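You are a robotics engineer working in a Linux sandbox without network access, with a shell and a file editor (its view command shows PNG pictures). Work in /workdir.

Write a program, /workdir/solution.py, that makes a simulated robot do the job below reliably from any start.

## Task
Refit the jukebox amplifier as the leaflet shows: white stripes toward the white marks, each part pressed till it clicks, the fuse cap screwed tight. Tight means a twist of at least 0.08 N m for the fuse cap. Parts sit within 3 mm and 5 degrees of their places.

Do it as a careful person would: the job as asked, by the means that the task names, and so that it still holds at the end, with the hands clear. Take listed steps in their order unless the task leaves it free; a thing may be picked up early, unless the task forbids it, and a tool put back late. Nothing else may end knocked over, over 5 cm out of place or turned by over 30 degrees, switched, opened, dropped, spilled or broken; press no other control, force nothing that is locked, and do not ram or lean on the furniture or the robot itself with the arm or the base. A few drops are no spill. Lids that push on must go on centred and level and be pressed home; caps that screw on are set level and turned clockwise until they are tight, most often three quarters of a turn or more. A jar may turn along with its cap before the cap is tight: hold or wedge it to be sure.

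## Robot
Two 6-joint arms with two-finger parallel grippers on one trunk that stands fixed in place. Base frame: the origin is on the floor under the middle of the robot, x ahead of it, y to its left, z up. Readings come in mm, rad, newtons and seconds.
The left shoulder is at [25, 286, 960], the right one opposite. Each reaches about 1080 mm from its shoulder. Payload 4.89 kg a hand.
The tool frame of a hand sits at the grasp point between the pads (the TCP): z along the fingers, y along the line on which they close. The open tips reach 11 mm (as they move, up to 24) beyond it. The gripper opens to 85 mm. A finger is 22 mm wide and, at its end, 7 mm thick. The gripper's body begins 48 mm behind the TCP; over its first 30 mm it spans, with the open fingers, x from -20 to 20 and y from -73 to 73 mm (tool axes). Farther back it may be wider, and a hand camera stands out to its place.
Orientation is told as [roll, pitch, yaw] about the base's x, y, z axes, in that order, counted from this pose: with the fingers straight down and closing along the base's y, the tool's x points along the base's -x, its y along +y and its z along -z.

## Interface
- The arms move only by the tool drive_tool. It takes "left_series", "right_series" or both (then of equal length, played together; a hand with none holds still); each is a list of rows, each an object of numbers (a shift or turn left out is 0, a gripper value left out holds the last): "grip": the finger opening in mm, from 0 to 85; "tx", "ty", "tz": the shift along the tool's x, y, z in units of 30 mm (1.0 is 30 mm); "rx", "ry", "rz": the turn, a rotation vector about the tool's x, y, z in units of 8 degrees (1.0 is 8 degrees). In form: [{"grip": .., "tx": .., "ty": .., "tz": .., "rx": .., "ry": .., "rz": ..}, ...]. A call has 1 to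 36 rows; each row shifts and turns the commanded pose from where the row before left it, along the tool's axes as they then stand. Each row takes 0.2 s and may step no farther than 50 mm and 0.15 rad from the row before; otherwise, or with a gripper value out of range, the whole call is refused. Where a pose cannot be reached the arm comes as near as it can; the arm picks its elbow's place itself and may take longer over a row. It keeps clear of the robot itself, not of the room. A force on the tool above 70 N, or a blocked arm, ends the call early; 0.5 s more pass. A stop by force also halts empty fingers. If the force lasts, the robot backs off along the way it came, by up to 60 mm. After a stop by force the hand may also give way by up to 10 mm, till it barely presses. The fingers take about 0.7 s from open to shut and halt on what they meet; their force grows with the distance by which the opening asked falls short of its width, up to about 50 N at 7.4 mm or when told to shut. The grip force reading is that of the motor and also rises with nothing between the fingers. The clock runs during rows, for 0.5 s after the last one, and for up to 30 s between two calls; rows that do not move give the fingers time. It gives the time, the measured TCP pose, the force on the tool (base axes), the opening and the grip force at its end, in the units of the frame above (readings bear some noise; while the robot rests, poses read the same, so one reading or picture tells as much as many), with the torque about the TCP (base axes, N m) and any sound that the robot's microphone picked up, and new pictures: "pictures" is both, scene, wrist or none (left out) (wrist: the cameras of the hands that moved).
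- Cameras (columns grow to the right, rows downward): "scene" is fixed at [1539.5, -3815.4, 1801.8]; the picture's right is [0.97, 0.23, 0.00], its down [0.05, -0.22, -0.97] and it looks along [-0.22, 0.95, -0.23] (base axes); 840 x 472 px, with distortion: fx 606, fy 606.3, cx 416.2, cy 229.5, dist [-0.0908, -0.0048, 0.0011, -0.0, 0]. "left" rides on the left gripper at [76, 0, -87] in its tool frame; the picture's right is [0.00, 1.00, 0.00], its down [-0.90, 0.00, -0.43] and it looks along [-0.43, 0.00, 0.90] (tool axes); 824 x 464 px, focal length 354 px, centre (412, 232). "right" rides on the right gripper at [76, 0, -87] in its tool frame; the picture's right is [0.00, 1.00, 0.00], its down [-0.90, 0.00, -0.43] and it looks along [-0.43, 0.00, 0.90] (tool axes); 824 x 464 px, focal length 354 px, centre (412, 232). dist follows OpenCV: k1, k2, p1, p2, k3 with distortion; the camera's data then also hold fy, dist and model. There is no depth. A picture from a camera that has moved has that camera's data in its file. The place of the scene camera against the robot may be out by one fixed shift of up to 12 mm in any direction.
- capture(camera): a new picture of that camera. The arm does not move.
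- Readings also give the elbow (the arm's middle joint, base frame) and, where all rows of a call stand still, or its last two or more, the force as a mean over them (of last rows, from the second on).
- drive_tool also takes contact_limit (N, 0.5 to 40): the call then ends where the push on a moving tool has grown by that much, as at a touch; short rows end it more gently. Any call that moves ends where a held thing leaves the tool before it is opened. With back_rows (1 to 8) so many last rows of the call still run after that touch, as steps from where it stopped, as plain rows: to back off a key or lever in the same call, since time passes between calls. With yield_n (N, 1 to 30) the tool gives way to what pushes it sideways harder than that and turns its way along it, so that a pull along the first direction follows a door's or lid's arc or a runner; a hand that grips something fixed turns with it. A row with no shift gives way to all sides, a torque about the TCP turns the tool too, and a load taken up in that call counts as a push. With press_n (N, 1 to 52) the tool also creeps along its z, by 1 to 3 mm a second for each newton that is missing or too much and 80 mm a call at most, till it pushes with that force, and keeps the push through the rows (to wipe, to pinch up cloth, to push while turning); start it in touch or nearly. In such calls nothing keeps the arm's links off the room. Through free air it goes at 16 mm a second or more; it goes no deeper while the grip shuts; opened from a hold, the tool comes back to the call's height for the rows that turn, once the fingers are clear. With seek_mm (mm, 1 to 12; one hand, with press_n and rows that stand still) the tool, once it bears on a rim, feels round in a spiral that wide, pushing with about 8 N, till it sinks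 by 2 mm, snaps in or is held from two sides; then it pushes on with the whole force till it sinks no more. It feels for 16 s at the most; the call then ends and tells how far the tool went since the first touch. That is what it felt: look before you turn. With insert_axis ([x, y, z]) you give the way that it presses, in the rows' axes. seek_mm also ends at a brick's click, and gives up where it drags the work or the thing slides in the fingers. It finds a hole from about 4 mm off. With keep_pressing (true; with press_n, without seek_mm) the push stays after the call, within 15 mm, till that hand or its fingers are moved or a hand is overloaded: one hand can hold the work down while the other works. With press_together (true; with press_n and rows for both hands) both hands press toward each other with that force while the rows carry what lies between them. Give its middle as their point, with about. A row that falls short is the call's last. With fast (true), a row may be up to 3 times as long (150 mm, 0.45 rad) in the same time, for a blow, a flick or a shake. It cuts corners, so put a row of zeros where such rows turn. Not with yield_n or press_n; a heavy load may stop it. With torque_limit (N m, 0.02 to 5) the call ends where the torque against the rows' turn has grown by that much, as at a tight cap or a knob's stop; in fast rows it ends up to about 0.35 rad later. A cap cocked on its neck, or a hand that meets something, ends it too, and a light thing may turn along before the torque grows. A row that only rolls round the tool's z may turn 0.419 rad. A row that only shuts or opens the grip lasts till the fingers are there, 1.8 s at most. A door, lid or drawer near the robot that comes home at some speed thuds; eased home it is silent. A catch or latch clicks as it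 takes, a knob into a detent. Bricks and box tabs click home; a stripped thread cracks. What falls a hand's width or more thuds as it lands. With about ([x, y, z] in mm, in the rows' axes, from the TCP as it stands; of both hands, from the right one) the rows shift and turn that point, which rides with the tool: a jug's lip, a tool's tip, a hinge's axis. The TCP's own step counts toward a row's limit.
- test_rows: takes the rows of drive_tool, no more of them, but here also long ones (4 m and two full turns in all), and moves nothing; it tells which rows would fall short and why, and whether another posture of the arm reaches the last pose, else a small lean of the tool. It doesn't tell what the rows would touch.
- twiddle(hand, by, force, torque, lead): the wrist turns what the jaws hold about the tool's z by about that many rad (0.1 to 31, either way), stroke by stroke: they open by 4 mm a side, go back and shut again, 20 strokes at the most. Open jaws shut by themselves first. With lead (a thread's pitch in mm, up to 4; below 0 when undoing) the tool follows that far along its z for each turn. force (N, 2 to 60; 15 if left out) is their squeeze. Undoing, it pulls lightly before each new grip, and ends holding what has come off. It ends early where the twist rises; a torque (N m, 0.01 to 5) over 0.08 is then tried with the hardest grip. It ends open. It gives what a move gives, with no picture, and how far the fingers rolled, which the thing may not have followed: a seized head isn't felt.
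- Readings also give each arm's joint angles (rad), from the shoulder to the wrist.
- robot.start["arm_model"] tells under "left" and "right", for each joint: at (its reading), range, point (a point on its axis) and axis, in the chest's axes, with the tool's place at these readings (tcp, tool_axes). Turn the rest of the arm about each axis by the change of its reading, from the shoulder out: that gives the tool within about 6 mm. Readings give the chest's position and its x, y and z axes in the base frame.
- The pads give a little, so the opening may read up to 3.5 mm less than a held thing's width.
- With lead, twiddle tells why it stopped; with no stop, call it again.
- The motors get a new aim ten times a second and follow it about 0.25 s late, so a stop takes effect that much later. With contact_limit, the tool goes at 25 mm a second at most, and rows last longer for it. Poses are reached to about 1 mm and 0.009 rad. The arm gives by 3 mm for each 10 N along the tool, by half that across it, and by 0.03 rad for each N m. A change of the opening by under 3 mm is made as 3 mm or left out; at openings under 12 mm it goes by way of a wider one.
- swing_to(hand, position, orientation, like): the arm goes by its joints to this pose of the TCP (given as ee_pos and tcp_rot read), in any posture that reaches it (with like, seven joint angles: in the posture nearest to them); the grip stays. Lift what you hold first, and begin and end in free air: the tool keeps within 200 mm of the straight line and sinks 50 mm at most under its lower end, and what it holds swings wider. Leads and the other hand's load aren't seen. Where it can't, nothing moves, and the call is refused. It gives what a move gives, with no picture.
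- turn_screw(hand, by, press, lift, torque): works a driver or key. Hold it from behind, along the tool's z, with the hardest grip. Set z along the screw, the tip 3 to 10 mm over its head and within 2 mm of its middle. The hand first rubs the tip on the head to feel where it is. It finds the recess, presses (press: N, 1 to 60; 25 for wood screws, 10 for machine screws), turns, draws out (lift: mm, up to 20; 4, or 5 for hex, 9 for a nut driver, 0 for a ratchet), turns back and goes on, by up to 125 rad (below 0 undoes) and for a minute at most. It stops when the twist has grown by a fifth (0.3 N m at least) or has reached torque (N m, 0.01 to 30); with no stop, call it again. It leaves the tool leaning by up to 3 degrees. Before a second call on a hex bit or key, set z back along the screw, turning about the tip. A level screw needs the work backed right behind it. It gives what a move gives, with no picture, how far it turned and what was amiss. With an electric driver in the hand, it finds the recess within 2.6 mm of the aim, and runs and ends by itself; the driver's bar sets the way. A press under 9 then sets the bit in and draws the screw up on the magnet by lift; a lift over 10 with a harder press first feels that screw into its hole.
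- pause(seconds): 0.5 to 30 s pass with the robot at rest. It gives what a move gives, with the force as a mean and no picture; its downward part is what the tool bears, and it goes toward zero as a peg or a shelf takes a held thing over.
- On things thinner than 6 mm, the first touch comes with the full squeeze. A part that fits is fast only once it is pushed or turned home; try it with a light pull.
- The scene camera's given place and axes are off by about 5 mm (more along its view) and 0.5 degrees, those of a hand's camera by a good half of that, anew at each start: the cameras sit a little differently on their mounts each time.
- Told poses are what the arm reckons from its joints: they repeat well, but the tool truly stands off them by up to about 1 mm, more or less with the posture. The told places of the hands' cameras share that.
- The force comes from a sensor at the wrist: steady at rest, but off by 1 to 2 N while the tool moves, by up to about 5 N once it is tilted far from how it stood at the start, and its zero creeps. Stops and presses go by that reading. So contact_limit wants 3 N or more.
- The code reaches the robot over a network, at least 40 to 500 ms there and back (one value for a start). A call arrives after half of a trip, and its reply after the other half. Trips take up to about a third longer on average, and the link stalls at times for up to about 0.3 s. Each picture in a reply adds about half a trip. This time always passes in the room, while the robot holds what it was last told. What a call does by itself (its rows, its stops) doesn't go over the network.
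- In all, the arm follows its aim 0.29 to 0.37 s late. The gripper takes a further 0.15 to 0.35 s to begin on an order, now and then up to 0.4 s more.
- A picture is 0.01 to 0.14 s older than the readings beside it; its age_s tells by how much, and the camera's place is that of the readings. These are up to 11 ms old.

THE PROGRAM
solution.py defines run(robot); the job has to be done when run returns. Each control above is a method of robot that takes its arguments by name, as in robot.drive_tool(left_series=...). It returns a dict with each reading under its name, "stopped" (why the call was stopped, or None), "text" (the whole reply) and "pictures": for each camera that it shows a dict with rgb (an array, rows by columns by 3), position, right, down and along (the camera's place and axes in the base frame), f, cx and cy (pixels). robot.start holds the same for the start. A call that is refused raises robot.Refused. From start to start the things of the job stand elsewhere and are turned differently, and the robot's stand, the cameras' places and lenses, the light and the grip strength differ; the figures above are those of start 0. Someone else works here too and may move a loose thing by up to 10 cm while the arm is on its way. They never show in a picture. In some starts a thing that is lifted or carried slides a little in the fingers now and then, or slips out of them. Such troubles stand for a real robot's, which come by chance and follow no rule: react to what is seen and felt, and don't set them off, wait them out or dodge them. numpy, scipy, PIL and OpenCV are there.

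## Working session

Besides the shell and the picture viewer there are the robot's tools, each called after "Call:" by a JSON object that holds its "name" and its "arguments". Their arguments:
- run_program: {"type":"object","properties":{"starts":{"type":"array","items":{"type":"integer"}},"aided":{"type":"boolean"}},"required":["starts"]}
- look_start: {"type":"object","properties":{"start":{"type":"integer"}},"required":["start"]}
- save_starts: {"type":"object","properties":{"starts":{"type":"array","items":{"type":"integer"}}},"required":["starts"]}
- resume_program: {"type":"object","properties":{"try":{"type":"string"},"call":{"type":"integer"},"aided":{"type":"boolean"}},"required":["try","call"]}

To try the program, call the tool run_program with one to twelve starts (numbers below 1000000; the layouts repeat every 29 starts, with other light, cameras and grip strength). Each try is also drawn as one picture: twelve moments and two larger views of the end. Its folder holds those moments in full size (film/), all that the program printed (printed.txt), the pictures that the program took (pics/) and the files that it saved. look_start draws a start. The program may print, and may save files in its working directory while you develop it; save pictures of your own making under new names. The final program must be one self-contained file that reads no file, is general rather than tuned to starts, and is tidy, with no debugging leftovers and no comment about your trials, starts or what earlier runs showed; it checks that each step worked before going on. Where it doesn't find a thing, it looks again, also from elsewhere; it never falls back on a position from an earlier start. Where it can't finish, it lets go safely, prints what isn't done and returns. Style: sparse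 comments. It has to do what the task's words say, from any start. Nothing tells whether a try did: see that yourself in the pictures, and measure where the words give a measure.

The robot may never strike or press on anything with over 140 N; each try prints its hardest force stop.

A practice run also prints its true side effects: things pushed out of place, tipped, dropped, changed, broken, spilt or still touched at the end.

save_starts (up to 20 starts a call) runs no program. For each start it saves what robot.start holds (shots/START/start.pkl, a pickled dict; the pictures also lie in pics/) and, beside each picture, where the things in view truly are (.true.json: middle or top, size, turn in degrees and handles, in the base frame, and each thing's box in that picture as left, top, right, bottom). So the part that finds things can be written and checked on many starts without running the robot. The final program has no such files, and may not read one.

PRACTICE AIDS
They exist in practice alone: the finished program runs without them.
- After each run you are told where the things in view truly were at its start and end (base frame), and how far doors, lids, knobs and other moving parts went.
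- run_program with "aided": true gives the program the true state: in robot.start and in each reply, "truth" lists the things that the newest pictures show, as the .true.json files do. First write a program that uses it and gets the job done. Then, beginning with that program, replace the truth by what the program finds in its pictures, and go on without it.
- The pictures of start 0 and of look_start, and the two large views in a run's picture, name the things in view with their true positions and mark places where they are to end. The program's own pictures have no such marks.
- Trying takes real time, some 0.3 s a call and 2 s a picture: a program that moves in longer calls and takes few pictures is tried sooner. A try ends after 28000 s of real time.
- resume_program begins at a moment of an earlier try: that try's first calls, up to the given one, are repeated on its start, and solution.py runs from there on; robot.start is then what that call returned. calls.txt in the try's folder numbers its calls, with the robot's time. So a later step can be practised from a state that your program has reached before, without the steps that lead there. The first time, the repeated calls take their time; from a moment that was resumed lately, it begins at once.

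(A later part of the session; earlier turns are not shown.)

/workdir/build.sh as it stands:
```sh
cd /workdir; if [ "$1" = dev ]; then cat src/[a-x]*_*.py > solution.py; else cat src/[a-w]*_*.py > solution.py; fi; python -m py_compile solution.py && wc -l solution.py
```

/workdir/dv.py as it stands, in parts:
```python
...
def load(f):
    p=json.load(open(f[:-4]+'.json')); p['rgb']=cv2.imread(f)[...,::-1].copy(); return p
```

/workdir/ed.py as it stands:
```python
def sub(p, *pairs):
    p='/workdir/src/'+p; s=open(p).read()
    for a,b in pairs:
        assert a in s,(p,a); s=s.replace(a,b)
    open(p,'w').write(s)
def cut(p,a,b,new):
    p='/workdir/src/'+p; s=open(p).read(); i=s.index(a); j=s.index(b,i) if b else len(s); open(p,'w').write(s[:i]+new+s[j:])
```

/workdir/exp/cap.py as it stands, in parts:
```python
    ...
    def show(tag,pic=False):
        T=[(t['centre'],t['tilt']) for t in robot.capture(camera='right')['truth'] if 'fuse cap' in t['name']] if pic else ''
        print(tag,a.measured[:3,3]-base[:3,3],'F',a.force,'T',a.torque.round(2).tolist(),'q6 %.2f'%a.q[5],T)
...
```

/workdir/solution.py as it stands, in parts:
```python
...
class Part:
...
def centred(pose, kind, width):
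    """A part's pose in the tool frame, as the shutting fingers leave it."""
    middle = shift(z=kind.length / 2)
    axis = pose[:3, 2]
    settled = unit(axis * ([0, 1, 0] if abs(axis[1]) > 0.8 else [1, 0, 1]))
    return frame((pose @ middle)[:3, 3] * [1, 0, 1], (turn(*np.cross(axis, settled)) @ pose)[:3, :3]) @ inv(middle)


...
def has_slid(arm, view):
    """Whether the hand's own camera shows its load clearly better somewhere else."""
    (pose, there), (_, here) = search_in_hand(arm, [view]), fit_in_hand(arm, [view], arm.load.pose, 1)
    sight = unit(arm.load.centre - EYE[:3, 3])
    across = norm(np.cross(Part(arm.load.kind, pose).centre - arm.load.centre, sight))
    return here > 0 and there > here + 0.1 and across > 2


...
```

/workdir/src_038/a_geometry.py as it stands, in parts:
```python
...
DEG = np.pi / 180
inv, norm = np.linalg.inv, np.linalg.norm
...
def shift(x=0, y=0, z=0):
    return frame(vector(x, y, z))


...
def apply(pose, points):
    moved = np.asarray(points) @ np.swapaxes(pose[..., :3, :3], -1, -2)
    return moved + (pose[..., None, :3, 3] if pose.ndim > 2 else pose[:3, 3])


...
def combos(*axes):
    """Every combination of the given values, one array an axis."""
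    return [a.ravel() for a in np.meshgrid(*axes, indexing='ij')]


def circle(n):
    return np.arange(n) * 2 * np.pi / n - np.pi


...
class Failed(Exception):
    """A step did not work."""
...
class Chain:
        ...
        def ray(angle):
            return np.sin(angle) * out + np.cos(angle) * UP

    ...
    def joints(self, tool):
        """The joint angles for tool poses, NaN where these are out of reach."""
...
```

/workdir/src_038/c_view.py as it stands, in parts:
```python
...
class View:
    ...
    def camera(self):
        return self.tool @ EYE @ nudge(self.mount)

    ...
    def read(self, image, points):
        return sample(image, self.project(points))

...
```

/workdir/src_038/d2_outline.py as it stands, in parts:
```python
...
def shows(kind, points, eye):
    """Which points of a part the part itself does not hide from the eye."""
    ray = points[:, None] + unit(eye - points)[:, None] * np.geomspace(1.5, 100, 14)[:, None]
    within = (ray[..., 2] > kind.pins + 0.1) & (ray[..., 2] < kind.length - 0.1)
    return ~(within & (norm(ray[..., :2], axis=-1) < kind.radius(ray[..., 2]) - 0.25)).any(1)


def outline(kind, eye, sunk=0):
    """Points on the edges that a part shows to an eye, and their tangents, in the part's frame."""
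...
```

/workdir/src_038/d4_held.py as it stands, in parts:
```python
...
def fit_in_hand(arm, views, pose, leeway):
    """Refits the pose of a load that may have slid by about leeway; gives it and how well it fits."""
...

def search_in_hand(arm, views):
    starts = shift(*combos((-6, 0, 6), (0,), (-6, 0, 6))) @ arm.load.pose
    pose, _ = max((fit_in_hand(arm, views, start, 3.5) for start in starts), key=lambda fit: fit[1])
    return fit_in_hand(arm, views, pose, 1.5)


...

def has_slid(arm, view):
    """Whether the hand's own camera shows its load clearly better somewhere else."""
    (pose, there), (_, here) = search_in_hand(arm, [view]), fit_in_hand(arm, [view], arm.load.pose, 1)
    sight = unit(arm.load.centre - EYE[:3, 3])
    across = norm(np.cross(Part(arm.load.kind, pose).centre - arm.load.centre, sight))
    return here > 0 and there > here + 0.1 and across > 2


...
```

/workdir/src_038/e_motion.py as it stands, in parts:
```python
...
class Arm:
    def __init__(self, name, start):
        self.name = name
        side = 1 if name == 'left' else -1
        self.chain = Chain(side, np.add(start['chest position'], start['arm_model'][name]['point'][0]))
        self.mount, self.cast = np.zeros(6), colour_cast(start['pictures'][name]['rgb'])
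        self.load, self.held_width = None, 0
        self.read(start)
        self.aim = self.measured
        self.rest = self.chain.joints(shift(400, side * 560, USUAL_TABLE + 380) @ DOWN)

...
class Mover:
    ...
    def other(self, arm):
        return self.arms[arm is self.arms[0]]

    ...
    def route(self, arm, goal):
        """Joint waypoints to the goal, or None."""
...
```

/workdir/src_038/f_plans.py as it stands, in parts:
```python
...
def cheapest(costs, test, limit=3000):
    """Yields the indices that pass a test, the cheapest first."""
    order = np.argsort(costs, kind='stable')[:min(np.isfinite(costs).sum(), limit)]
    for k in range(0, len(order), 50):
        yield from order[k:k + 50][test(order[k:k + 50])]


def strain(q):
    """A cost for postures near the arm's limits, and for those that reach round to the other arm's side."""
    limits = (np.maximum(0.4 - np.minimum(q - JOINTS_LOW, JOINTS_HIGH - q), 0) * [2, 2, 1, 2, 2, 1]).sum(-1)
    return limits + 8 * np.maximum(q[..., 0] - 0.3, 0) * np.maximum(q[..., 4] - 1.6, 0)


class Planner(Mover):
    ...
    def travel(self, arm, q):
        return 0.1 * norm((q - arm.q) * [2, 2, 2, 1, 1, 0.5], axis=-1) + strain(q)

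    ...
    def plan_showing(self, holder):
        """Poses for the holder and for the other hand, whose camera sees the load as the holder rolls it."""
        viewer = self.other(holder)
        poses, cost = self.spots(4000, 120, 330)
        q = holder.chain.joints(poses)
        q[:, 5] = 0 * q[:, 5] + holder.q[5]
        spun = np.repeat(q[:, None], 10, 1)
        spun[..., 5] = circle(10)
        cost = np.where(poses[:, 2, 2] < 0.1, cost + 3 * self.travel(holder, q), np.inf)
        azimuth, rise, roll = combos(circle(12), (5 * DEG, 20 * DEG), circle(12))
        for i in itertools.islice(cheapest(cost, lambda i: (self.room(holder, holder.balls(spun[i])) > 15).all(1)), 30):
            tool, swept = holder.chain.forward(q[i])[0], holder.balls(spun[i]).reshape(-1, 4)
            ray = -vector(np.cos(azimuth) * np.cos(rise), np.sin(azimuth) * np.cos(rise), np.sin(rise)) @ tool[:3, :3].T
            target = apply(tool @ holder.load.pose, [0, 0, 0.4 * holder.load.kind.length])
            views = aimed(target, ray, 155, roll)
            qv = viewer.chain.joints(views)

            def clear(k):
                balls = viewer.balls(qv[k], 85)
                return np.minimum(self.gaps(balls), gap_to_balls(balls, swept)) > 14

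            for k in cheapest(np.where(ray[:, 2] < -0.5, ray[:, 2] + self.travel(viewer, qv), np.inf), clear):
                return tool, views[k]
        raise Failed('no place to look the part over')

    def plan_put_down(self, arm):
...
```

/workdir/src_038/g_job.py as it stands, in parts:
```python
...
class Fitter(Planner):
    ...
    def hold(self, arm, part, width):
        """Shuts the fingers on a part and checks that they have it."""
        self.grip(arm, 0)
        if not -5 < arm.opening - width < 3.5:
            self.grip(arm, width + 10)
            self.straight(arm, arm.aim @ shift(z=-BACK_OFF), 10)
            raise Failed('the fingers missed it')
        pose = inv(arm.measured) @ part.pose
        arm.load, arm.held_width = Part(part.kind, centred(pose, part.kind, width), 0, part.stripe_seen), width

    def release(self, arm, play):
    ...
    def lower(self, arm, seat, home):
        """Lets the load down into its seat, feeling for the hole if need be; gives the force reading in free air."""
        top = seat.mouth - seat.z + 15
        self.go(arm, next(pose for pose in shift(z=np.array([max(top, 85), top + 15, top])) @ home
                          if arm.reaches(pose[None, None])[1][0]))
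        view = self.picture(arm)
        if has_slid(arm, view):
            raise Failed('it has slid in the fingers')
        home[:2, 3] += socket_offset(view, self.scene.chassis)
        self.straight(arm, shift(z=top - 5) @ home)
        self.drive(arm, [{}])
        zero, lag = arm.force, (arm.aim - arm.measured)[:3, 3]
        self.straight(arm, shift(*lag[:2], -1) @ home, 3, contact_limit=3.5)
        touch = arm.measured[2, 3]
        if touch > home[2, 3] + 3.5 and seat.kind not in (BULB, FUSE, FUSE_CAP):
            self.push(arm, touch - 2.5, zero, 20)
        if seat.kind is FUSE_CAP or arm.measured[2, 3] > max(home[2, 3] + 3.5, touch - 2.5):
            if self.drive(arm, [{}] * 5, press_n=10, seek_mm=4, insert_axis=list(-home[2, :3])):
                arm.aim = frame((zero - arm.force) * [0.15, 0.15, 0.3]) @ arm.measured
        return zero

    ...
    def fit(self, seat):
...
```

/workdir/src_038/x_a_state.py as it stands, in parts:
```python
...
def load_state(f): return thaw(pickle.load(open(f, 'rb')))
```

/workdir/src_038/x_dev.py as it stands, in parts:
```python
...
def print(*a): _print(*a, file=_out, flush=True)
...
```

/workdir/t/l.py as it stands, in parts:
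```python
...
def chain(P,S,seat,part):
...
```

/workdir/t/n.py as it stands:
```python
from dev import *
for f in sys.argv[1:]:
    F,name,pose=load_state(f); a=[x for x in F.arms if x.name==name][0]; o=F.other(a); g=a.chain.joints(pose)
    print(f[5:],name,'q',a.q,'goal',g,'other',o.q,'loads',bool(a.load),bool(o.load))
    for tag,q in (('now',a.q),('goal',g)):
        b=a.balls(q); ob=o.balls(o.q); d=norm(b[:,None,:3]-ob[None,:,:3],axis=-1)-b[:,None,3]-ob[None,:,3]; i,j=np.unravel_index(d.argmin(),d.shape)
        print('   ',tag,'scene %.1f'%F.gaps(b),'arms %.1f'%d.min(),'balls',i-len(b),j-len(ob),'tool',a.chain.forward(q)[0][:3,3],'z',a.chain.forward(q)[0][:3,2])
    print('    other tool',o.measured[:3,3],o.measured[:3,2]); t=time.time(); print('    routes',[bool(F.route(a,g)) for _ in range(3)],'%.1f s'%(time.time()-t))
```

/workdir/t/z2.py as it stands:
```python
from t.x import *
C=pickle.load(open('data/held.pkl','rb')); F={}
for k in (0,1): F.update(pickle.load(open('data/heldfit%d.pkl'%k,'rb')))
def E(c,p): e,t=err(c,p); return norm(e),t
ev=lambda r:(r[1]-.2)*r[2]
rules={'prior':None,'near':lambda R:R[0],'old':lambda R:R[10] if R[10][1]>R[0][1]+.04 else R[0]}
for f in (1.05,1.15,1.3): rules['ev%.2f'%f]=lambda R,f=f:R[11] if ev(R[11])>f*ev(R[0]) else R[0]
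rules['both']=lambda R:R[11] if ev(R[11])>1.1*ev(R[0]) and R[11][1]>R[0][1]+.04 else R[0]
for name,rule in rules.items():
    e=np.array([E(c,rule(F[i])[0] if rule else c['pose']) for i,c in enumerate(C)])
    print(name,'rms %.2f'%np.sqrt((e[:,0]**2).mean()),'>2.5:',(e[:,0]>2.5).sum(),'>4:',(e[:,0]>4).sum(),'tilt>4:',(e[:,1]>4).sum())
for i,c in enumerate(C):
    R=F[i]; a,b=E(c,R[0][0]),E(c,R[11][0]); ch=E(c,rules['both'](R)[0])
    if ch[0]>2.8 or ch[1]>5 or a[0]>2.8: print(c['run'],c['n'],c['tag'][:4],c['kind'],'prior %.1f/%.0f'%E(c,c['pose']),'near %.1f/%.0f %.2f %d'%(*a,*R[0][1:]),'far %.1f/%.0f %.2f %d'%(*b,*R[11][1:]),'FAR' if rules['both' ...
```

```bash
cd /workdir && grep -n "fit_outline" src/*.py && ./py t/z2.py | tail -60; grep -n "no clear way" runs/038_*/trace.txt
```

```text
src/d2_outline.py:39:def fit_outline(kind, views, place, spread, sunk=0):
src/d2_outline.py:79:    x, score = fit_outline(kind, views, place, [aside, aside, height, tilt, tilt], sunk)
src/d4_held.py:21:    x, score = fit_outline(arm.load.kind, views, place, [leeway, 0.3, leeway, 0.01, leeway / 40, 0.01, 1, 1, 1])
src/d4_held.py:97:    offset, _ = fit_outline(part.kind, [view], lambda x, _: shift(*x) @ part.pose, [0.6, 0.6, 0.5])
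src/g_job.py:90:        x, score = fit_outline(part.kind, self.look_closely(part), lambda x, _: shift(*x) @ part.pose, [0.8, 0.8, 4], part.sunk)
prior rms 1.71 >2.5: 52 >4: 24 tilt>4: 13
near rms 1.58 >2.5: 38 >4: 14 tilt>4: 14
old rms 1.73 >2.5: 43 >4: 24 tilt>4: 19
ev1.05 rms 1.90 >2.5: 43 >4: 21 tilt>4: 18
ev1.15 rms 1.86 >2.5: 40 >4: 20 tilt>4: 18
ev1.30 rms 1.75 >2.5: 36 >4: 16 tilt>4: 17
both rms 1.59 >2.5: 33 >4: 15 tilt>4: 17
033_start1 304 hand small valve prior 1.1/2 near 3.6/2 0.57 169 far 4.6/3 0.58 170 
033_start11 279 hand small valve prior 2.6/2 near 1.9/1 0.56 73 far 7.6/6 0.63 113 FAR
033_start11 290 insp small valve prior 4.9/4 near 8.1/3 0.31 238 far 1.2/3 0.41 259 FAR
033_start11 388 hand small valve prior 2.6/2 near 3.3/4 0.42 178 far 3.3/4 0.42 178 
033_start11 399 hand small valve prior 4.1/27 near 3.7/27 0.35 167 far 9.7/25 0.43 201 FAR
033_start15 154 hand pilot bulb prior 0.5/1 near 0.5/1 0.00 12 far 5.7/0 0.24 28 FAR
033_start15 160 hand pilot bulb prior 6.2/0 near 6.2/0 0.00 0 far 10.5/0 0.00 0 
033_start15 173 insp pilot bulb prior 6.0/1 near 3.6/1 0.40 97 far 0.9/1 0.63 96 FAR
033_start15 250 hand pilot bulb prior 0.8/1 near 0.8/1 0.00 8 far 8.2/1 0.58 25 FAR
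033_start19 58 hand pilot bulb prior 0.5/4 near 1.0/4 0.61 36 far 3.0/11 0.71 39 FAR
033_start19 69 insp pilot bulb prior 3.1/3 near 4.1/3 0.25 102 far 0.9/2 0.65 95 FAR
033_start19 400 hand small valve prior 2.2/0 near 3.5/1 0.72 108 far 3.5/1 0.72 108 
033_start5 215 insp fuse cap prior 0.9/0 near 5.5/0 0.47 166 far 8.1/1 0.47 183 
033_start6 242 insp fuse cap prior 1.9/1 near 3.7/0 0.49 253 far 1.8/0 0.55 236 FAR
033_start8 56 hand pilot bulb prior 0.8/0 near 0.8/0 0.00 6 far 5.7/3 0.38 22 FAR
033_start8 73 hand pilot bulb prior 5.7/0 near 9.3/1 0.56 34 far 14.4/3 0.50 55 
034_start11 176 insp fuse prior 6.1/0 near 5.3/0 0.70 70 far 0.4/1 0.73 81 
034_start11 194 insp fuse prior 4.8/1 near 5.1/1 0.61 74 far 0.9/1 0.70 92 FAR
034_start11 275 hand lamp cover prior 4.2/3 near 4.6/7 0.75 77 far 4.4/8 0.73 76 
034_start11 464 hand small valve prior 2.4/3 near 2.9/2 0.33 191 far 0.9/0 0.42 188 FAR
034_start11 476 hand small valve prior 11.0/0 near 10.8/1 0.35 166 far 2.8/2 0.55 135 FAR
034_start11 480 hand small valve prior 3.0/1 near 3.1/2 0.47 130 far 2.0/0 0.46 141 
034_start11 855 hand output valve prior 2.8/2 near 3.7/0 0.60 227 far 3.7/0 0.60 226 
034_start11 949 hand tall valve prior 1.1/3 near 3.5/5 0.61 163 far 3.9/5 0.61 159 
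034_start11 1029 hand tall valve prior 1.0/1 near 1.7/1 0.45 268 far 5.4/1 0.53 284 FAR
034_start15 805 hand output valve prior 7.6/1 near 7.8/0 0.54 249 far 1.6/1 0.75 250 FAR
034_start3 367 hand small valve prior 1.5/0 near 2.9/1 0.73 118 far 3.7/0 0.70 122 
038_start14 164 insp fuse prior 6.2/0 near 5.4/0 0.65 81 far 0.3/0 0.74 97 FAR
038_start24 61 hand pilot bulb prior 1.4/5 near 0.2/5 0.73 26 far 5.6/13 0.84 26 FAR
038_start24 72 hand pilot bulb prior 5.5/13 near 2.9/15 0.75 44 far 2.2/14 0.78 44 
038_start24 83 hand pilot bulb prior 3.0/13 near 4.2/13 0.65 36 far 2.2/12 0.68 43 
038_start24 94 insp pilot bulb prior 5.9/16 near 4.0/16 0.24 115 far 1.7/13 0.54 103 FAR
038_start24 103 hand pilot bulb prior 1.4/13 near 1.4/13 0.00 8 far 15.2/12 0.35 65 FAR
038_start3 89 insp pilot bulb prior 8.0/0 near 10.4/0 0.54 33 far 0.6/0 0.65 87 FAR
038_start39 332 hand small valve prior 1.1/0 near 3.1/1 0.48 120 far 1.7/4 0.51 105 
038_start41 90 insp pilot bulb prior 8.3/1 near 9.9/3 0.59 27 far 2.0/1 0.73 83 FAR
038_start42 511 hand valve shield prior 2.3/1 near 1.1/0 0.52 272 far 4.3/0 0.57 285 FAR
038_start52 103 hand pilot bulb prior 0.8/0 near 3.6/1 0.77 22 far 4.4/1 0.77 22 
runs/038_start14/trace.txt:48:volume knob: no clear way for the right arm
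runs/038_start14/trace.txt:50:volume knob: no clear way for the right arm
runs/038_start39/trace.txt:241:output valve: no clear way for the right arm
runs/038_start41/trace.txt:17:pilot bulb: no clear way for the right arm
```

```bash
cd /workdir && cat src/x_dev.py src/x_a_state.py; cat tr.sh; cat t/x.py
```

```text
# ---- dev only
import pickle, time, traceback
np.set_printoptions(suppress=True, precision=1, linewidth=200)
_out = open('trace.txt', 'w'); _print = print
def print(*a): _print(*a, file=_out, flush=True)
SEEN = set()
def short(t):
    t = str(t); key = ''.join(c for c in t if c.isalpha()).replace('left', '').replace('right', '')
    if key in SEEN: return t[t.find(':') + 1:][:45] if ':' in t else t[:45]
    SEEN.add(key); return t
class Spy:
    def __init__(s, robot): s.r, s.start, s.Refused, s.n, s.truth, s.last = robot, robot.start, robot.Refused, 0, robot.start.get('truth'), {}
    def __getattr__(s, name):
        def call(**k):
            r = getattr(s.r, name)(**k); s.n += 1
            if name == 'capture': s.truth = r.get('truth')
            else: s.last = r
            opts = {a: b for a, b in k.items() if 'series' not in a and a != 'insert_axis'}
            if name != 'capture' and (r['stopped'] or r.get('heard') or name != 'drive_tool' or 'press_n' in k):
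                h = 'left' if 'left_series' in k or k.get('hand') == 'left' else 'right'
                print('   #%d' % s.n, h[0], opts, 'z', r[h + '_ee_pos'][2], 'F', r[h + '_force'], 'w', r[h + '_width'], r.get('heard') or '', r.get('the %s tool went since the first touch' % h, ''), short(r['stopped']))
            return r
        return call
LOG, STACK = [], []
def true_of(f, part, pose):
    c = apply(pose, [0, 0, part.kind.length / 2]); T = [t for t in f.robot.truth or [] if part.kind.name in t['name']]
    if not T: return 'no truth'
    t = min(T, key=lambda t: norm(t['centre'] - c))
    return 'err %s tilt %.0f/%s yaw %.0f/%s' % (c - t['centre'], np.arccos(pose[2, 2]) / DEG, t['tilt'], np.arctan2(pose[1, 0], pose[0, 0]) / DEG, t['yaw'])
def spy_on(name):
    old = getattr(Fitter, name)
    def new(self, *a, **k):
        STACK.append(name); t0, n0 = time.process_time(), self.robot.n
        try: r = old(self, *a, **k)
        finally: STACK.pop()
        note = ''
        if name == 'locate': note = '%.2f ' % r + true_of(self, a[0], a[0].pose)
        if name == 'plan_pick' and r: note = 'c %.1f %s p%.0f s%.0f w%.0f play %d' % (r[0], r[1].name, np.arccos(-r[2].pose[2, 2]) / DEG, apply(r[2].pose, [0, 0, tip(r[2].width)])[2], r[2].width, r[3])
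        if name in ('hold', 'inspect'): note = '%s w %.1f foot %s axis %s' % (a[0].name, a[0].opening, a[0].load.pose[:3, 3], a[0].load.pose[:3, 2] / DEG)
        if name in ('push', 'lower'): note = 'z %.1f F %s' % (a[0].measured[2, 3] - (a[2][2, 3] if name == 'lower' else a[1] + 4), a[0].force)
        if name == 'stripe_error': note = '%.1f ' % (r / DEG) + true_of(self, a[0], self.scene.chassis @ shift(*apply(inv(self.scene.chassis), a[0].pose[:3, 3])))
        if name == 'height_of': note = '%.1f' % r
        if name == 'fit': note = '===== ' + a[0].kind.name; pickle.dump(LOG, open('log.pkl', 'wb'))
        if name in ('find_chassis', 'take_stock'): note = 'table %.1f, %d parts %s' % (self.scene.table, len(self.scene.parts), [(p.kind.name, true_start(self, p)) for p in self.scene.parts if true_start(self, p) > 4])
        print(' ' * len(STACK) + name, '#%d-%d' % (n0 + 1, self.robot.n), '%.0fs' % (time.process_time() - t0), note)
        return r
    setattr(Fitter, name, new)
def true_start(f, p):
    return round(min([norm(t['centre'] - p.centre) for l in LOG[-20:] for t in l['truth'] or [] if p.kind.name in t['name']] or [0]))
for _n in 'find_chassis height_of take_stock locate plan_pick drag hold hand_over inspect put_down lower push press_on_top screw stripe_error line_up fit'.split(): spy_on(_n)
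_view = Mover.view
def view(self, arm, picture):
    v = _view(self, arm, picture); d = {k: x for k, x in v.__dict__.items() if k != 'rgb'}
    LOG.append(dict(n=self.robot.n, view=d, tag=tuple(STACK), truth=self.robot.truth, seat=len(self.scene.fitted), chassis=self.scene.chassis,
                    loads={a.name: (a.load.kind.name, a.load.pose.copy(), a.held_width) for a in self.arms if a.load}, parts=[(p.kind.name, p.pose.copy(), p.sunk) for p in self.scene.parts]))
    return v
Mover.view = view
_fit_held = fit_held
def fit_held(arm, views):
    before = arm.load.centre; r = _fit_held(arm, views)
    print('    fit_held %.2f moved %s' % (r, arm.load.centre - before), true_of(FITTER[0], arm.load, arm.measured @ arm.load.pose)); return r
_socket_offset = socket_offset
def socket_offset(view, chassis):
    r = _socket_offset(view, chassis); a = [a for a in FITTER[0].arms if a.load][0]
    print('    sockets', np.array(r), true_of(FITTER[0], a.load, a.measured @ a.load.pose)); return r
_settle = Mover.settle
def settle(self, arm):
    d = arm.measured[:3, 3] - arm.aim[:3, 3]; a = angle_of(inv(arm.aim) @ arm.measured); r = _settle(self, arm)
    if r and norm(d) > 7: print('   #%d ASTRAY' % self.robot.n, arm.name, d, '%.3f' % a, 'q', arm.q.round(2).tolist(), self.other(arm).q.round(2).tolist())
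    return r
Mover.settle = settle
_still = Scene.still_there
def still(self, view, part):
    r = _still(self, view, part); print('    still %.2f' % r, true_of(FITTER[0], part, part.pose)); return r
Scene.still_there = still
_centre_stripe = centre_stripe
def centre_stripe(view, pose):
    r = _centre_stripe(view, pose); print('    stripe', r and round(r / DEG, 1)); return r
FITTER = []; _init = Fitter.__init__
def init(self, *a): _init(self, *a); FITTER.append(self)
Fitter.__init__ = init
def dump(tag, *extra):
    f = FITTER[0]; pickle.dump(freeze([f, *extra]), open('state_%04d_%s.pkl' % (f.robot.n, tag), 'wb'))
_go = Mover.go
def go(self, arm, pose):
    try: return _go(self, arm, pose)
    except Failed as e:
        if 'way' in str(e) or 'held up' in str(e):
            dump('go', arm.name, pose); print('   #%d GO FAILED' % self.robot.n, arm.name, [fr.name for fr in traceback.extract_stack()[-7:-1] if fr.name not in ('new', 'go')], str(e)[-8:])
        raise
Mover.go = go
_fit = Fitter.fit
def fit(self, seat): dump('fit'); return _fit(self, seat)
Fitter.fit = fit
def attach(robot):
    name = open('/workdir/resume.txt').read().strip(); f = load_state(name)[0]; f.robot = robot; FITTER.append(f); f.scene.__dict__.setdefault('bumps', [])
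    robot.n = int(name.split('_')[-2]); return f
def resumed(robot):
    f = attach(robot)
    try:
        for seat in JOB[len(f.scene.fitted):][:int(open('/workdir/count.txt').read())]: f.fit(seat)
    except Failed as trouble: print('Stopped:', trouble)
    f.clear_away()
_run = run
def run(robot):
    try: (_run if 'arm_model' in robot.start and 'left' in robot.start.get('pictures', ()) else resumed)(Spy(robot))
    except Exception: print(traceback.format_exc()); _print('CRASH', traceback.format_exc()[-200:])
    pickle.dump(LOG, open('log.pkl', 'wb'))
    _print('fitted', len(FITTER[0].scene.fitted)); print('cpu %.0f' % time.process_time(), 'clock', FITTER[0].robot.last.get('clock'))


# ---- dev only: saving the fitter's state
import pickle
def freeze(o):
    if isinstance(o, Kind): return ('#kind', o.name)
    if isinstance(o, Seat): return ('#seat', JOB.index(o))
    if type(o).__name__ in ('Scene', 'Part', 'Grid', 'Arm', 'Chain', 'Fitter', 'Grasps'):
        return ('#obj', type(o).__name__, {k: freeze(v) for k, v in vars(o).items() if k != 'robot'})
    return [freeze(x) for x in o] if isinstance(o, list) else o
def thaw(o):
    if isinstance(o, list): return [thaw(x) for x in o]
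    if not (isinstance(o, tuple) and o and isinstance(o[0], str) and o[0][0] == '#'): return o
    if o[0] == '#kind': return next(k for k in KINDS if k.name == o[1])
    if o[0] == '#seat': return JOB[o[1]]
    c = globals()[o[1]]; x = c.__new__(c); x.__dict__.update({k: thaw(v) for k, v in o[2].items()}); return x
def load_state(f): return thaw(pickle.load(open(f, 'rb')))
#!/bin/bash
# tr.sh run : the troubles of each start
for d in /workdir/runs/$1*; do echo "== $(basename $d) $(tail -1 $d/trace.txt)"; grep -nE '^[a-zA-Z]' $d/trace.txt | grep -vE '^[0-9]+:(fit #|cpu|find_chassis|All parts|chest|right_|left_|(left|right) joints|Not fitted)' | cut -c1-${2:-110} | awk -F: '{k=$2 $3} k!=p{print} {p=k}'; done
from dev import *
class A: pass
def cases(pat):
    for d in sorted(glob.glob('runs/'+pat)):
        d,L=runlog(os.path.basename(d)); i=0
        while i<len(L):
            l=L[i]; tag=l['tag'][-1:]
            if tag in (('inspect',),('hand_over',)) and len(l['loads'])==1:
                h,(k,p,w)=list(l['loads'].items())[0]
                if tag==('hand_over',): G=L[i:i+2] if l['view']['hand']==h else None
                else:
                    n=5 if NAME[k].keyed else 3; G=L[i:i+n]
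                    if len(G)<n or [g['view']['hand']==h for g in G]!=[False]*(n-1)+[True] or any(g['tag']!=l['tag'] or h not in g['loads'] or not np.allclose(g['loads'][h][1],p) for g in G): G=None
                if G:
                    i+=len(G)-1; T=[]
                    for g in G:
                        c=apply(g['view']['tools'][h]@p,[0,0,NAME[k].length/2]); tt=[t for t in truth(g['truth'] or [],k) if norm(t['centre']-c)<25]
                        if tt: T.append((apply(inv(g['view']['tools'][h]),np.array(tt[0]['centre'])),tt[0]['tilt'],g['view']['tools'][h]))
                    if T: yield dict(run=d[14:],n=l['n'],tag=tag[0],G=G,hand=h,kind=k,pose=p,width=w,true=np.mean([t[0] for t in T],0),tilts=[t[1:] for t in T])
            i+=1
def arm_of(c):
    a=A(); a.name=c['hand']; a.load=Part(NAME[c['kind']],c['pose'].copy()); a.held_width=c['width']; return a
def err(c,pose):
    return Part(NAME[c['kind']],pose).centre-c['true'], max(abs(np.arccos((T@pose)[2,2])/DEG-t) for t,T in c['tilts'])
if __name__=='__main__':
    C=list(cases('03[348]*')); print(len(C)); pickle.dump(C,open('data/held.pkl','wb'))
    for c in C:
        e,t=err(c,c['pose'])
        if norm(e)>3.5 or t>5: print(c['run'],c['n'],c['tag'],c['kind'],e,'%.0f'%t)
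```

```bash
cd /workdir && cat > t/z3.py <<'E'
from t.x import *
C=pickle.load(open('data/held.pkl','rb')); F={}
for k in (0,1): F.update(pickle.load(open('data/heldfit%d.pkl'%k,'rb')))
def E(c,p): e,t=err(c,p); return norm(e),t
ev=lambda r:(r[1]-.2)*r[2]
def mk(n1,n2,d,f):
    def rule(R,c):
        near,far=R[0],R[11]
        if far[2]>=n2 and ev(far)>f*ev(near) and far[1]>near[1]+d: return far[0]
        return near[0] if near[2]>=n1 else c['pose']
    return rule
for n1,n2,d,f in ((0,0,.04,1.1),(50,50,.04,1.1),(50,70,.04,1.1),(60,70,.04,1.1),(60,80,.04,1.1),(50,70,.08,1.1),(50,70,.08,1.2),(50,70,.02,1.2),(50,70,.0,1.2)):
    rule=mk(n1,n2,d,f); e=np.array([E(c,rule(F[i],c)) for i,c in enumerate(C)])
    print(n1,n2,d,f,'rms %.2f'%np.sqrt((e[:,0]**2).mean()),'>2.5:',(e[:,0]>2.5).sum(),'>4:',(e[:,0]>4).sum(),'tilt>4:',(e[:,1]>4).sum(), 'insp>2.5', sum(x>2.5 for x,c in zip(e[:,0],C) if c['tag']=='inspect'))
import collections
D=collections.defaultdict(list)
for i,c in enumerate(C): D[c['tag'],c['kind']].append(F[i][0][2])
for k,v in sorted(D.items()): print(k,len(v),np.percentile(v,[0,10,50,90]))
E
./py t/z3.py; ./py t/n.py runs/038_start14/state_*_go.pkl runs/038_start39/state_*_go.pkl runs/038_start41/state_*_go.pkl; sed -n 40,52p runs/038_start14/trace.txt; sed -n 10,18p runs/038_start41/trace.txt
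```

```text
0 0 0.04 1.1 rms 1.59 >2.5: 33 >4: 15 tilt>4: 17 insp>2.5 2
50 50 0.04 1.1 rms 1.48 >2.5: 26 >4: 12 tilt>4: 15 insp>2.5 2
50 70 0.04 1.1 rms 1.36 >2.5: 25 >4: 11 tilt>4: 15 insp>2.5 2
60 70 0.04 1.1 rms 1.36 >2.5: 25 >4: 11 tilt>4: 15 insp>2.5 2
60 80 0.04 1.1 rms 1.36 >2.5: 25 >4: 11 tilt>4: 15 insp>2.5 2
50 70 0.08 1.1 rms 1.27 >2.5: 24 >4: 8 tilt>4: 13 insp>2.5 3
50 70 0.08 1.2 rms 1.27 >2.5: 24 >4: 8 tilt>4: 13 insp>2.5 3
50 70 0.02 1.2 rms 1.34 >2.5: 25 >4: 10 tilt>4: 15 insp>2.5 2
50 70 0.0 1.2 rms 1.43 >2.5: 27 >4: 12 tilt>4: 15 insp>2.5 2
('hand_over', 'capacitor') 26 [145.  215.5 322.5 414.5]
('hand_over', 'lamp cover') 23 [41.  44.2 80.  94.4]
('hand_over', 'output valve') 51 [129. 189. 208. 282.]
('hand_over', 'pilot bulb') 38 [ 0.   0.  22.  36.9]
('hand_over', 'small valve') 81 [ 39.  86. 154. 178.]
('hand_over', 'tall valve') 25 [ 53.  174.4 248.  279.8]
('hand_over', 'valve shield') 63 [178.  233.8 297.  308.8]
('inspect', 'capacitor') 22 [788.  792.1 801.5 819. ]
('inspect', 'fuse') 27 [70.  84.6 94.  98.8]
('inspect', 'fuse cap') 23 [166.  227.2 238.  252.8]
('inspect', 'lamp cover') 23 [126.  134.6 158.  172.2]
('inspect', 'output valve') 49 [663.  675.8 693.  743.4]
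('inspect', 'pilot bulb') 27 [ 27.   88.8  96.  108. ]
('inspect', 'small valve') 68 [199.  212.  238.  262.6]
('inspect', 'tall valve') 25 [822.  827.  842.  860.4]
('inspect', 'valve shield') 64 [304.  310.6 332.5 361.7]
('inspect', 'volume knob') 23 [166.  188.8 224.  239. ]
038_start14/state_0198_go.pkl right q [-0.77 -0.36  1.95  1.59  1.57 -0.77] goal [ 1.12  1.26  0.56  0.94  2.58 -0.22] other [0.24 0.65 1.47 1.31 1.5  0.07] loads False True
    now scene 9.6 arms 340.5 balls -3 -3 tool [ 399.   -560.44 1110.04] z [ 0. -0. -1.]
    goal scene 33.8 arms 41.0 balls -76 -105 tool [450.45 223.11 833.02] z [ 0.58 -0.74 -0.34]
    other tool [497.  158.8 856.2] [-0.71  0.11 -0.69]
    routes [False, False, False] 23.0 s
038_start14/state_0199_go.pkl right q [-0.76 -0.36  1.95  1.59  1.57 -0.77] goal [1.04 1.21 0.51 0.89 2.26 0.04] other [0.41 0.75 1.34 1.12 1.59 0.07] loads False True
    now scene 9.8 arms 302.9 balls -3 -3 tool [ 399.28 -559.76 1110.04] z [ 0. -0. -1.]
    goal scene 33.8 arms 15.3 balls -15 -18 tool [436.25 187.31 851.28] z [ 0.26 -0.81 -0.52]
    other tool [455.1 110.4 855.6] [-0.75  0.34 -0.56]
    routes [False, False, False] 14.3 s
038_start39/state_0793_go.pkl right q [-0.76 -0.36  1.95  1.59  1.57 -0.76] goal [0.97 0.76 1.58 2.29 2.6  0.01] other [ 0.44  0.79  1.14  1.31  1.49 -2.52] loads False True
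    now scene 10.6 arms 294.4 balls -4 -3 tool [ 400.11 -559.97 1109.8 ] z [ 0. -0. -1.]
    goal scene 32.7 arms 24.0 balls -69 -80 tool [497.3   88.29 861.02] z [ 0.69 -0.51 -0.52]
    other tool [547.8  21.4 864.4] [-0.56  0.17 -0.81]
    routes [False, False, False] 19.9 s
038_start41/state_0083_go.pkl right q [-0.76 -0.36  1.94  1.58  1.57 -0.76] goal [ 1.02  1.23  0.6   1.92  2.57 -2.93] other [0.2  0.73 1.31 1.52 2.12 1.58] loads False True
    now scene 11.1 arms 355.7 balls -4 -4 tool [ 399.93 -559.51 1109.6 ] z [-0.  0. -1.]
    goal scene 34.1 arms 18.0 balls -125 -105 tool [588.23 300.57 877.31] z [ 0.74 -0.4  -0.54]
    other tool [662.4 288.3 868.8] [-0.31  0.6  -0.74]
    routes [True, False, False] 27.8 s
 lower #169-173 0s z -0.4 F [0.  0.3 2.3]
 height_of #176-180 0s 0.2
fit #131-180 5s ===== fuse
 locate #181-189 0s 0.62 err [-1.   0.4 -0.8] tilt 1/0 yaw -45/80.0
 plan_pick #190-189 1s c 0.1 left p0 s4 w30 play 16
    still 0.68 err [-1.   0.4 -0.8] tilt 1/0 yaw -45/80.0
 hold #194-194 0s left w 29.9 foot [-1.   0.  27.4] axis [ -0.1  -0.  -57.3]
   #198 GO FAILED right ['fit', 'fit', 'fetch', 'inspect'] ight arm
volume knob: no clear way for the right arm
   #199 GO FAILED right ['fit', 'fit', 'fetch', 'inspect'] ight arm
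volume knob: no clear way for the right arm
    fit_held 0.56 moved [-1.   0.2  0.6] err [-1.  -1.3 -1.4] tilt 36/36 yaw -100/23.0
 inspect #200-207 1s left w 29.9 foot [-0.6  0.1 27.9] axis [ -8.2   0.3 -56.7]
 inspect #62-75 1s left w 10.3 foot [-0.5  0.2 32.1] axis [  0.2  -0.2 -57.3]
    sockets [-0.4  0.2] err [0.4 2.  7.9] tilt 0/0 yaw -51/126.0
   #80 l {'contact_limit': 3.5} z 832.3 F [-0.7, 1.0, 0.8] w 10.3   stopped in row 4 (left hand): the force on the tool changed by as much as was asked; the commanded pose now lies on the row's line, as far along as the tool got
   #81 l {'press_n': 10, 'seek_mm': 4} z 827.1 F [-0.1, 0.8, 1.2] w 10.3  [-0.3, 1.1, -5.3] stopped in row 5 (left hand): it sank and bears again, or is held from two sides; the commanded pose is now the measured one
 lower #76-81 0s z 9.1 F [-0.1  0.8  1.2]
pilot bulb: it does not go in
   #83 GO FAILED right ['fit', 'fit', 'fetch', 'inspect'] ight arm
pilot bulb: no clear way for the right arm
    fit_held 0.73 moved [ 1.9 -0.   6.1] err [ 1.7 -0.2  0.7] tilt 70/70 yaw 164/-23.0
```

```bash
cd /workdir && cat > e1.py <<'E'
from ed import *
sub('f_plans.py',('''        azimuth, rise, roll = combos(circle(12), (5 * DEG, 20 * DEG), circle(12))
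''','''        azimuth, rise, roll = combos(circle(12), (5 * DEG, 20 * DEG), circle(12))
        awkward = []
'''),('''            for k in cheapest(np.where(ray[:, 2] < -0.5, ray[:, 2] + self.travel(viewer, qv), np.inf), clear):
                return tool, views[k]
        raise Failed('no place to look the part over')
''','''            costs = np.where(ray[:, 2] < -0.5, ray[:, 2] + self.travel(viewer, qv), np.inf)
            for k in itertools.islice(cheapest(costs, clear), 1):
                if strain(qv[k]) < 1.5:
                    return tool, views[k]
                awkward.append((cost[i] + costs[k], tool, views[k]))
        if not awkward:
            raise Failed('no place to look the part over')
        return min(awkward, key=lambda option: option[0])[1:]
'''))
cut('d4_held.py','def search_in_hand','def has_slid','''def edge_points(arm, views, pose):
    """How many points of the load's outline the views would show."""
    places = [view.tools[arm.name] @ pose for view in views]
    return sum((view.read(view.clear, apply(place, outline(arm.load.kind, apply(inv(place), view.camera[:3, 3]))[0])) > 0.99).sum()
               for view, place in zip(views, places))


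def evidence(arm, views, fit):
    return (fit[1] - 0.2) * edge_points(arm, views, fit[0])


def search_in_hand(arm, views):
    fits = [fit_in_hand(arm, views, start, 3.5) for start in shift(*combos((-6, 0, 6), (0,), (-6, 0, 6))) @ arm.load.pose]
    return fit_in_hand(arm, views, max(fits, key=lambda fit: evidence(arm, views, fit))[0], 1.5)


def fit_held(arm, views):
    """Brings the pose of an arm's load up to date, and tells how well it fits; 0 if too little of it shows."""
    best, far = fit_in_hand(arm, views, arm.load.pose, 2.8), search_in_hand(arm, views)
    if far[1] > best[1] + 0.06 and evidence(arm, views, far) > 1.1 * evidence(arm, views, best) and edge_points(arm, views, far[0]) >= 70:
        best = far
    if edge_points(arm, views, best[0]) < 50:
        return 0
    arm.load.pose, score = best
    return score


''')
E
python3 e1.py; cat ed.py; sed -n 22,62p src/d4_held.py; cat t/j.py
```

```text
def sub(p, *pairs):
    p='/workdir/src/'+p; s=open(p).read()
    for a,b in pairs:
        assert a in s,(p,a); s=s.replace(a,b)
    open(p,'w').write(s)
def cut(p,a,b,new):
    p='/workdir/src/'+p; s=open(p).read(); i=s.index(a); j=s.index(b,i) if b else len(s); open(p,'w').write(s[:i]+new+s[j:])
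    return in_hand(x), score


def edge_points(arm, views, pose):
    """How many points of the load's outline the views would show."""
    places = [view.tools[arm.name] @ pose for view in views]
    return sum((view.read(view.clear, apply(place, outline(arm.load.kind, apply(inv(place), view.camera[:3, 3]))[0])) > 0.99).sum()
               for view, place in zip(views, places))


def evidence(arm, views, fit):
    return (fit[1] - 0.2) * edge_points(arm, views, fit[0])


def search_in_hand(arm, views):
    fits = [fit_in_hand(arm, views, start, 3.5) for start in shift(*combos((-6, 0, 6), (0,), (-6, 0, 6))) @ arm.load.pose]
    return fit_in_hand(arm, views, max(fits, key=lambda fit: evidence(arm, views, fit))[0], 1.5)


def fit_held(arm, views):
    """Brings the pose of an arm's load up to date, and tells how well it fits; 0 if too little of it shows."""
    best, far = fit_in_hand(arm, views, arm.load.pose, 2.8), search_in_hand(arm, views)
    if far[1] > best[1] + 0.06 and evidence(arm, views, far) > 1.1 * evidence(arm, views, best) and edge_points(arm, views, far[0]) >= 70:
        best = far
    if edge_points(arm, views, best[0]) < 50:
        return 0
    arm.load.pose, score = best
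    return score


def has_slid(arm, view):
    """Whether the hand's own camera shows its load clearly better somewhere else."""
    (pose, there), (_, here) = search_in_hand(arm, [view]), fit_in_hand(arm, [view], arm.load.pose, 1)
    sight = unit(arm.load.centre - EYE[:3, 3])
    across = norm(np.cross(Part(arm.load.kind, pose).centre - arm.load.centre, sight))
    return here > 0 and there > here + 0.1 and across > 2


def base_band(view, pose, x, y):
    """The brightness of a keyed part's base at places (x, y) in its frame."""
    points = vector(x, y, 0)[:, None] + np.arange(14, 25)[:, None] * UP
from dev import *
class A: pass
n=0; hit={}
for d in sorted(glob.glob('runs/%s*'%sys.argv[1])):
  d,L=runlog(os.path.basename(d))
  for i,hv in enumerate(L):
    if hv['tag'][-1:]==('lower',):
        h,(k,p,w)=list(hv['loads'].items())[0]; a=A(); a.name=h; a.load=Part(NAME[k],p); v=lview(hv)
        c=apply(v.tool,a.load.centre); T=truth(hv['truth'],k); t=min(T,key=lambda t:norm(t['centre']-c)) if T else {'centre':c,'tilt':-1}
        s=has_slid(a,v); n+=1
        if s or norm(t['centre']-c)>2.6: print(d[-2:],hv['n'],k,s,apply(inv(v.tool),t['centre'])-a.load.centre)
        a.load=Part(NAME[k],shift(3,0,2)@p); hit.setdefault(k,[]).append(has_slid(a,v))
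print(n,{k:round(np.mean(v),1) for k,v in hit.items()})
```

```bash
cd /workdir && cat > t/n2.py <<'E'
from dev import *
for f in sys.argv[1:]:
    F,name,pose=load_state(f); a=[x for x in F.arms if x.name==name][0]; o=F.other(a)
    for _ in range(2):
        t=time.time(); tool,view=F.plan_showing(o); q0=o.q; o.q=o.chain.joints(tool); g=a.chain.joints(view); t1=time.time()-t
        print(f[5:],'goal',g,'strain %.1f'%strain(g),bool(F.route(a,g)),'%.1f %.1f s'%(t1,time.time()-t)); o.q=q0
E
(./py t/n2.py runs/038_start14/state_*_go.pkl runs/038_start39/state_*_go.pkl runs/038_start41/state_*_go.pkl > /tmp/n2.txt 2>&1 &) ; timeout 500 ./py t/j.py 038; cat /tmp/n2.txt
```

```text
14 155 fuse False [-0.33 -0.38  6.52]
14 617 valve shield False [ 0.08 -1.17 -4.66]
24 706 valve shield False [ 1.46 -1.09 -4.4 ]
28 115 fuse False [-0.06 -0.47  6.36]
28 500 valve shield True [-0.67 -0.56 -4.69]
t3 80 pilot bulb False [-0.07  0.4   7.56]
38 753 tall valve True [ 0.15 -0.39  0.85]
38 769 tall valve True [ 0.26  0.06 -0.4 ]
38 785 tall valve True [-0.41  0.12  0.33]
39 734 output valve True [ 1.9  -1.39  3.73]
41 77 pilot bulb False [ 1.99 -0.31  7.88]
41 618 capacitor True [ 0.13 -0.41  5.32]
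42 278 small valve False [-0.78  0.75  2.39]
52 871 output valve True [ 2.08 -0.34  0.63]
146 {'pilot bulb': np.float64(0.0), 'fuse': np.float64(0.0), 'volume knob': np.float64(0.9), 'lamp cover': np.float64(0.9), 'fuse cap': np.float64(0.9), 'small valve': np.float64(0.9), 'valve shield': np.float64(1.0), 'capacitor': np.float64(0.4), 'output valve': np.float64(0.2), 'tall valve': np.float64(0.2)}
038_start14/state_0198_go.pkl goal [0.76 0.85 1.94 4.02 1.55 2.46] strain 0.0 True 0.4 0.5 s
038_start14/state_0198_go.pkl goal [0.4  0.61 2.27 3.88 1.21 1.85] strain 0.0 True 0.2 0.2 s
038_start14/state_0199_go.pkl goal [0.14 0.7  2.32 4.08 1.15 1.65] strain 0.0 True 0.2 0.2 s
038_start14/state_0199_go.pkl goal [0.48 0.63 2.25 3.77 1.12 2.  ] strain 0.0 True 0.2 0.3 s
038_start39/state_0793_go.pkl goal [0.53 0.72 2.05 3.89 1.27 1.88] strain 0.0 True 0.3 0.3 s
038_start39/state_0793_go.pkl goal [0.49 0.47 2.43 3.84 1.29 1.93] strain 0.1 True 0.3 0.4 s
038_start41/state_0083_go.pkl goal [0.69 0.36 2.08 3.08 1.49 0.83] strain 0.0 True 0.3 0.4 s
038_start41/state_0083_go.pkl goal [0.63 0.6  2.36 3.9  1.56 2.5 ] strain 0.1 True 0.4 0.5 s
```

```bash
cd /workdir && bash tr.sh 038; grep -n -B8 -A6 "slid in" runs/038_start38/trace.txt | cut -c1-170 | tail -50
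```

```text
== 038_start14 cpu 329 clock 2160.9
7:pilot bulb: something is in the way
36:fuse: it does not go in
48:volume knob: no clear way for the right arm
== 038_start24 cpu 228 clock 2370.3
7:pilot bulb: the fingers missed it
18:pilot bulb: the part slipped out
== 038_start28 cpu 210 clock 2028.5
27:fuse: it does not go in
154:valve shield: it has slid in the fingers
== 038_start3 cpu 186 clock 2195.9
15:pilot bulb: it does not go in
== 038_start38 cpu 219 clock 2064.5
240:tall valve: it has slid in the fingers
251:tall valve: it is not where it was seen
== 038_start39 cpu 299 clock 2131.9
114:small valve: the part slipped out
116:small valve: none is in sight
219:output valve: it has slid in the fingers
241:output valve: no clear way for the right arm
== 038_start41 cpu 282 clock 1928.5
15:pilot bulb: it does not go in
17:pilot bulb: no clear way for the right arm
185:capacitor: it has slid in the fingers
225:output valve: the part slipped out
== 038_start42 cpu 161 clock 1830.0
== 038_start52 cpu 259 clock 2249.5
105:small valve: something is in the way
252:output valve: it has slid in the fingers
232-    still 0.59 err [ 0.2  0.  -0.6] tilt 84/85 yaw -86/8.0
233- hold #719-719 0s right w 32.4 foot [-22.8   0.   11.7] axis [57.3 -0.   0.1]
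234-    fit_held 0.66 moved [ 0.2 -0.1  0.3] err [-0.5  0.5 -0.2] tilt 49/49 yaw -180/-64.0
235-  hold #728-728 0s left w 41.6 foot [-1.2 -0.  79.7] axis [  0.2   0.  -57.3]
236- hand_over #721-730 1s 
237-    fit_held 0.61 moved [-0.3 -0.1 -0.3] err [-0.4  1.2  0.9] tilt 53/53 yaw 41/-168.0
238-    stripe -3.8
239- inspect #731-751 2s left w 41.6 foot [-1.1 -0.3 79.3] axis [ -0.3   0.3 -57.3]
240:tall valve: it has slid in the fingers
241-    fit_held 0.62 moved [-0.2 -0.1  1.1] err [ 0.7 -0.2 -0. ] tilt 39/39 yaw -26/78.0
242-    stripe 5.1
243- inspect #754-767 2s left w 41.6 foot [-1.6 -0.6 80.4] axis [  0.2   0.5 -57.3]
244:tall valve: it has slid in the fingers
245-    fit_held 0.66 moved [ 0.4  0.  -0.5] err [0.4 0.1 0.7] tilt 37/37 yaw 13/116.0
246-    stripe 6.6
247- inspect #770-783 2s left w 41.6 foot [-1.3 -0.6 79.9] axis [  0.3   0.5 -57.3]
248:tall valve: it has slid in the fingers
249-   #787 l {'contact_limit': 3} z 798.4 F [-1.1, 1.2, -0.2] w 41.6    the force on the tool changed by as much as 
250- put_down #786-789 0s 
251-tall valve: it is not where it was seen
252- take_stock #799-812 9s table 730.2, 1 parts []
253- locate #813-816 1s 0.56 err [-0.3 -0.8  0. ] tilt 85/85 yaw -25/-91.0
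254- plan_pick #817-816 10s c 1.5 right p90 s23 w32 play 16
```

```bash
cd /workdir && cat > e1.py <<'E'
from ed import *
sub('e_motion.py',('''        self.load, self.held_width = None, 0
''','''        self.load, self.held_width, self.slid = None, 0, False
'''))
sub('g_job.py',('''        arm.load, arm.held_width = Part(part.kind, centred(pose, part.kind, width), 0, part.stripe_seen), width
''','''        arm.load = Part(part.kind, centred(pose, part.kind, width), 0, part.stripe_seen)
        arm.held_width, arm.slid = width, False
'''),('''        if has_slid(arm, view):
''','''        arm.slid = not arm.slid and has_slid(arm, view)
        if arm.slid:
'''))
E
python3 e1.py; bash build.sh dev; python3 -c "import ast;ast.parse(open('solution.py').read())"
sed -n 108,122p runs/038_start39/trace.txt | cut -c1-200; free -m
```

```text
2216 solution.py
fit #304-361 9s ===== small valve
 locate #362-366 1s 0.48 err [-0.5 -0.2  1.2] tilt 89/90 yaw 125/-152.0
 plan_pick #367-366 2s c 5.8 right p105 s4 w21 play 5
    still 0.39 err [-0.5 -0.2  1.2] tilt 89/90 yaw 125/-152.0
 hold #371-371 0s right w 20.3 foot [-2.8  0.  18.8] axis [55.4 -0.  14.7]
   #372 r {} z 795.0 F [0.6, -1.0, 0.0] w 0.0   stopped in row 5 (right hand): the held thing left the tool; the commanded pose is now the measured one
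small valve: the part slipped out
 take_stock #374-389 26s table 731.2, 7 parts []
small valve: none is in sight
 take_stock #391-405 27s table 731.2, 8 parts []
 locate #406-409 1s 0.51 err [-0.4  0.7  0.1] tilt 89/90 yaw 114/-143.0
 plan_pick #410-409 1s c 0.9 right p105 s8 w21 play 16
    still 0.50 err [-0.4  0.7  0.1] tilt 89/90 yaw 114/-143.0
 hold #414-414 0s right w 20.3 foot [-6.8  0.  19. ] axis [55.3 -0.  15.1]
    fit_held 0.69 moved [-0.7  0.3 -0.6] err [-0.3  0.4 -0.1] tilt 62/63 yaw 156/-100.0
               total        used        free      shared  buff/cache   available
Mem:            3984         399        3146          13         685        3585
Swap:              0           0           0
```

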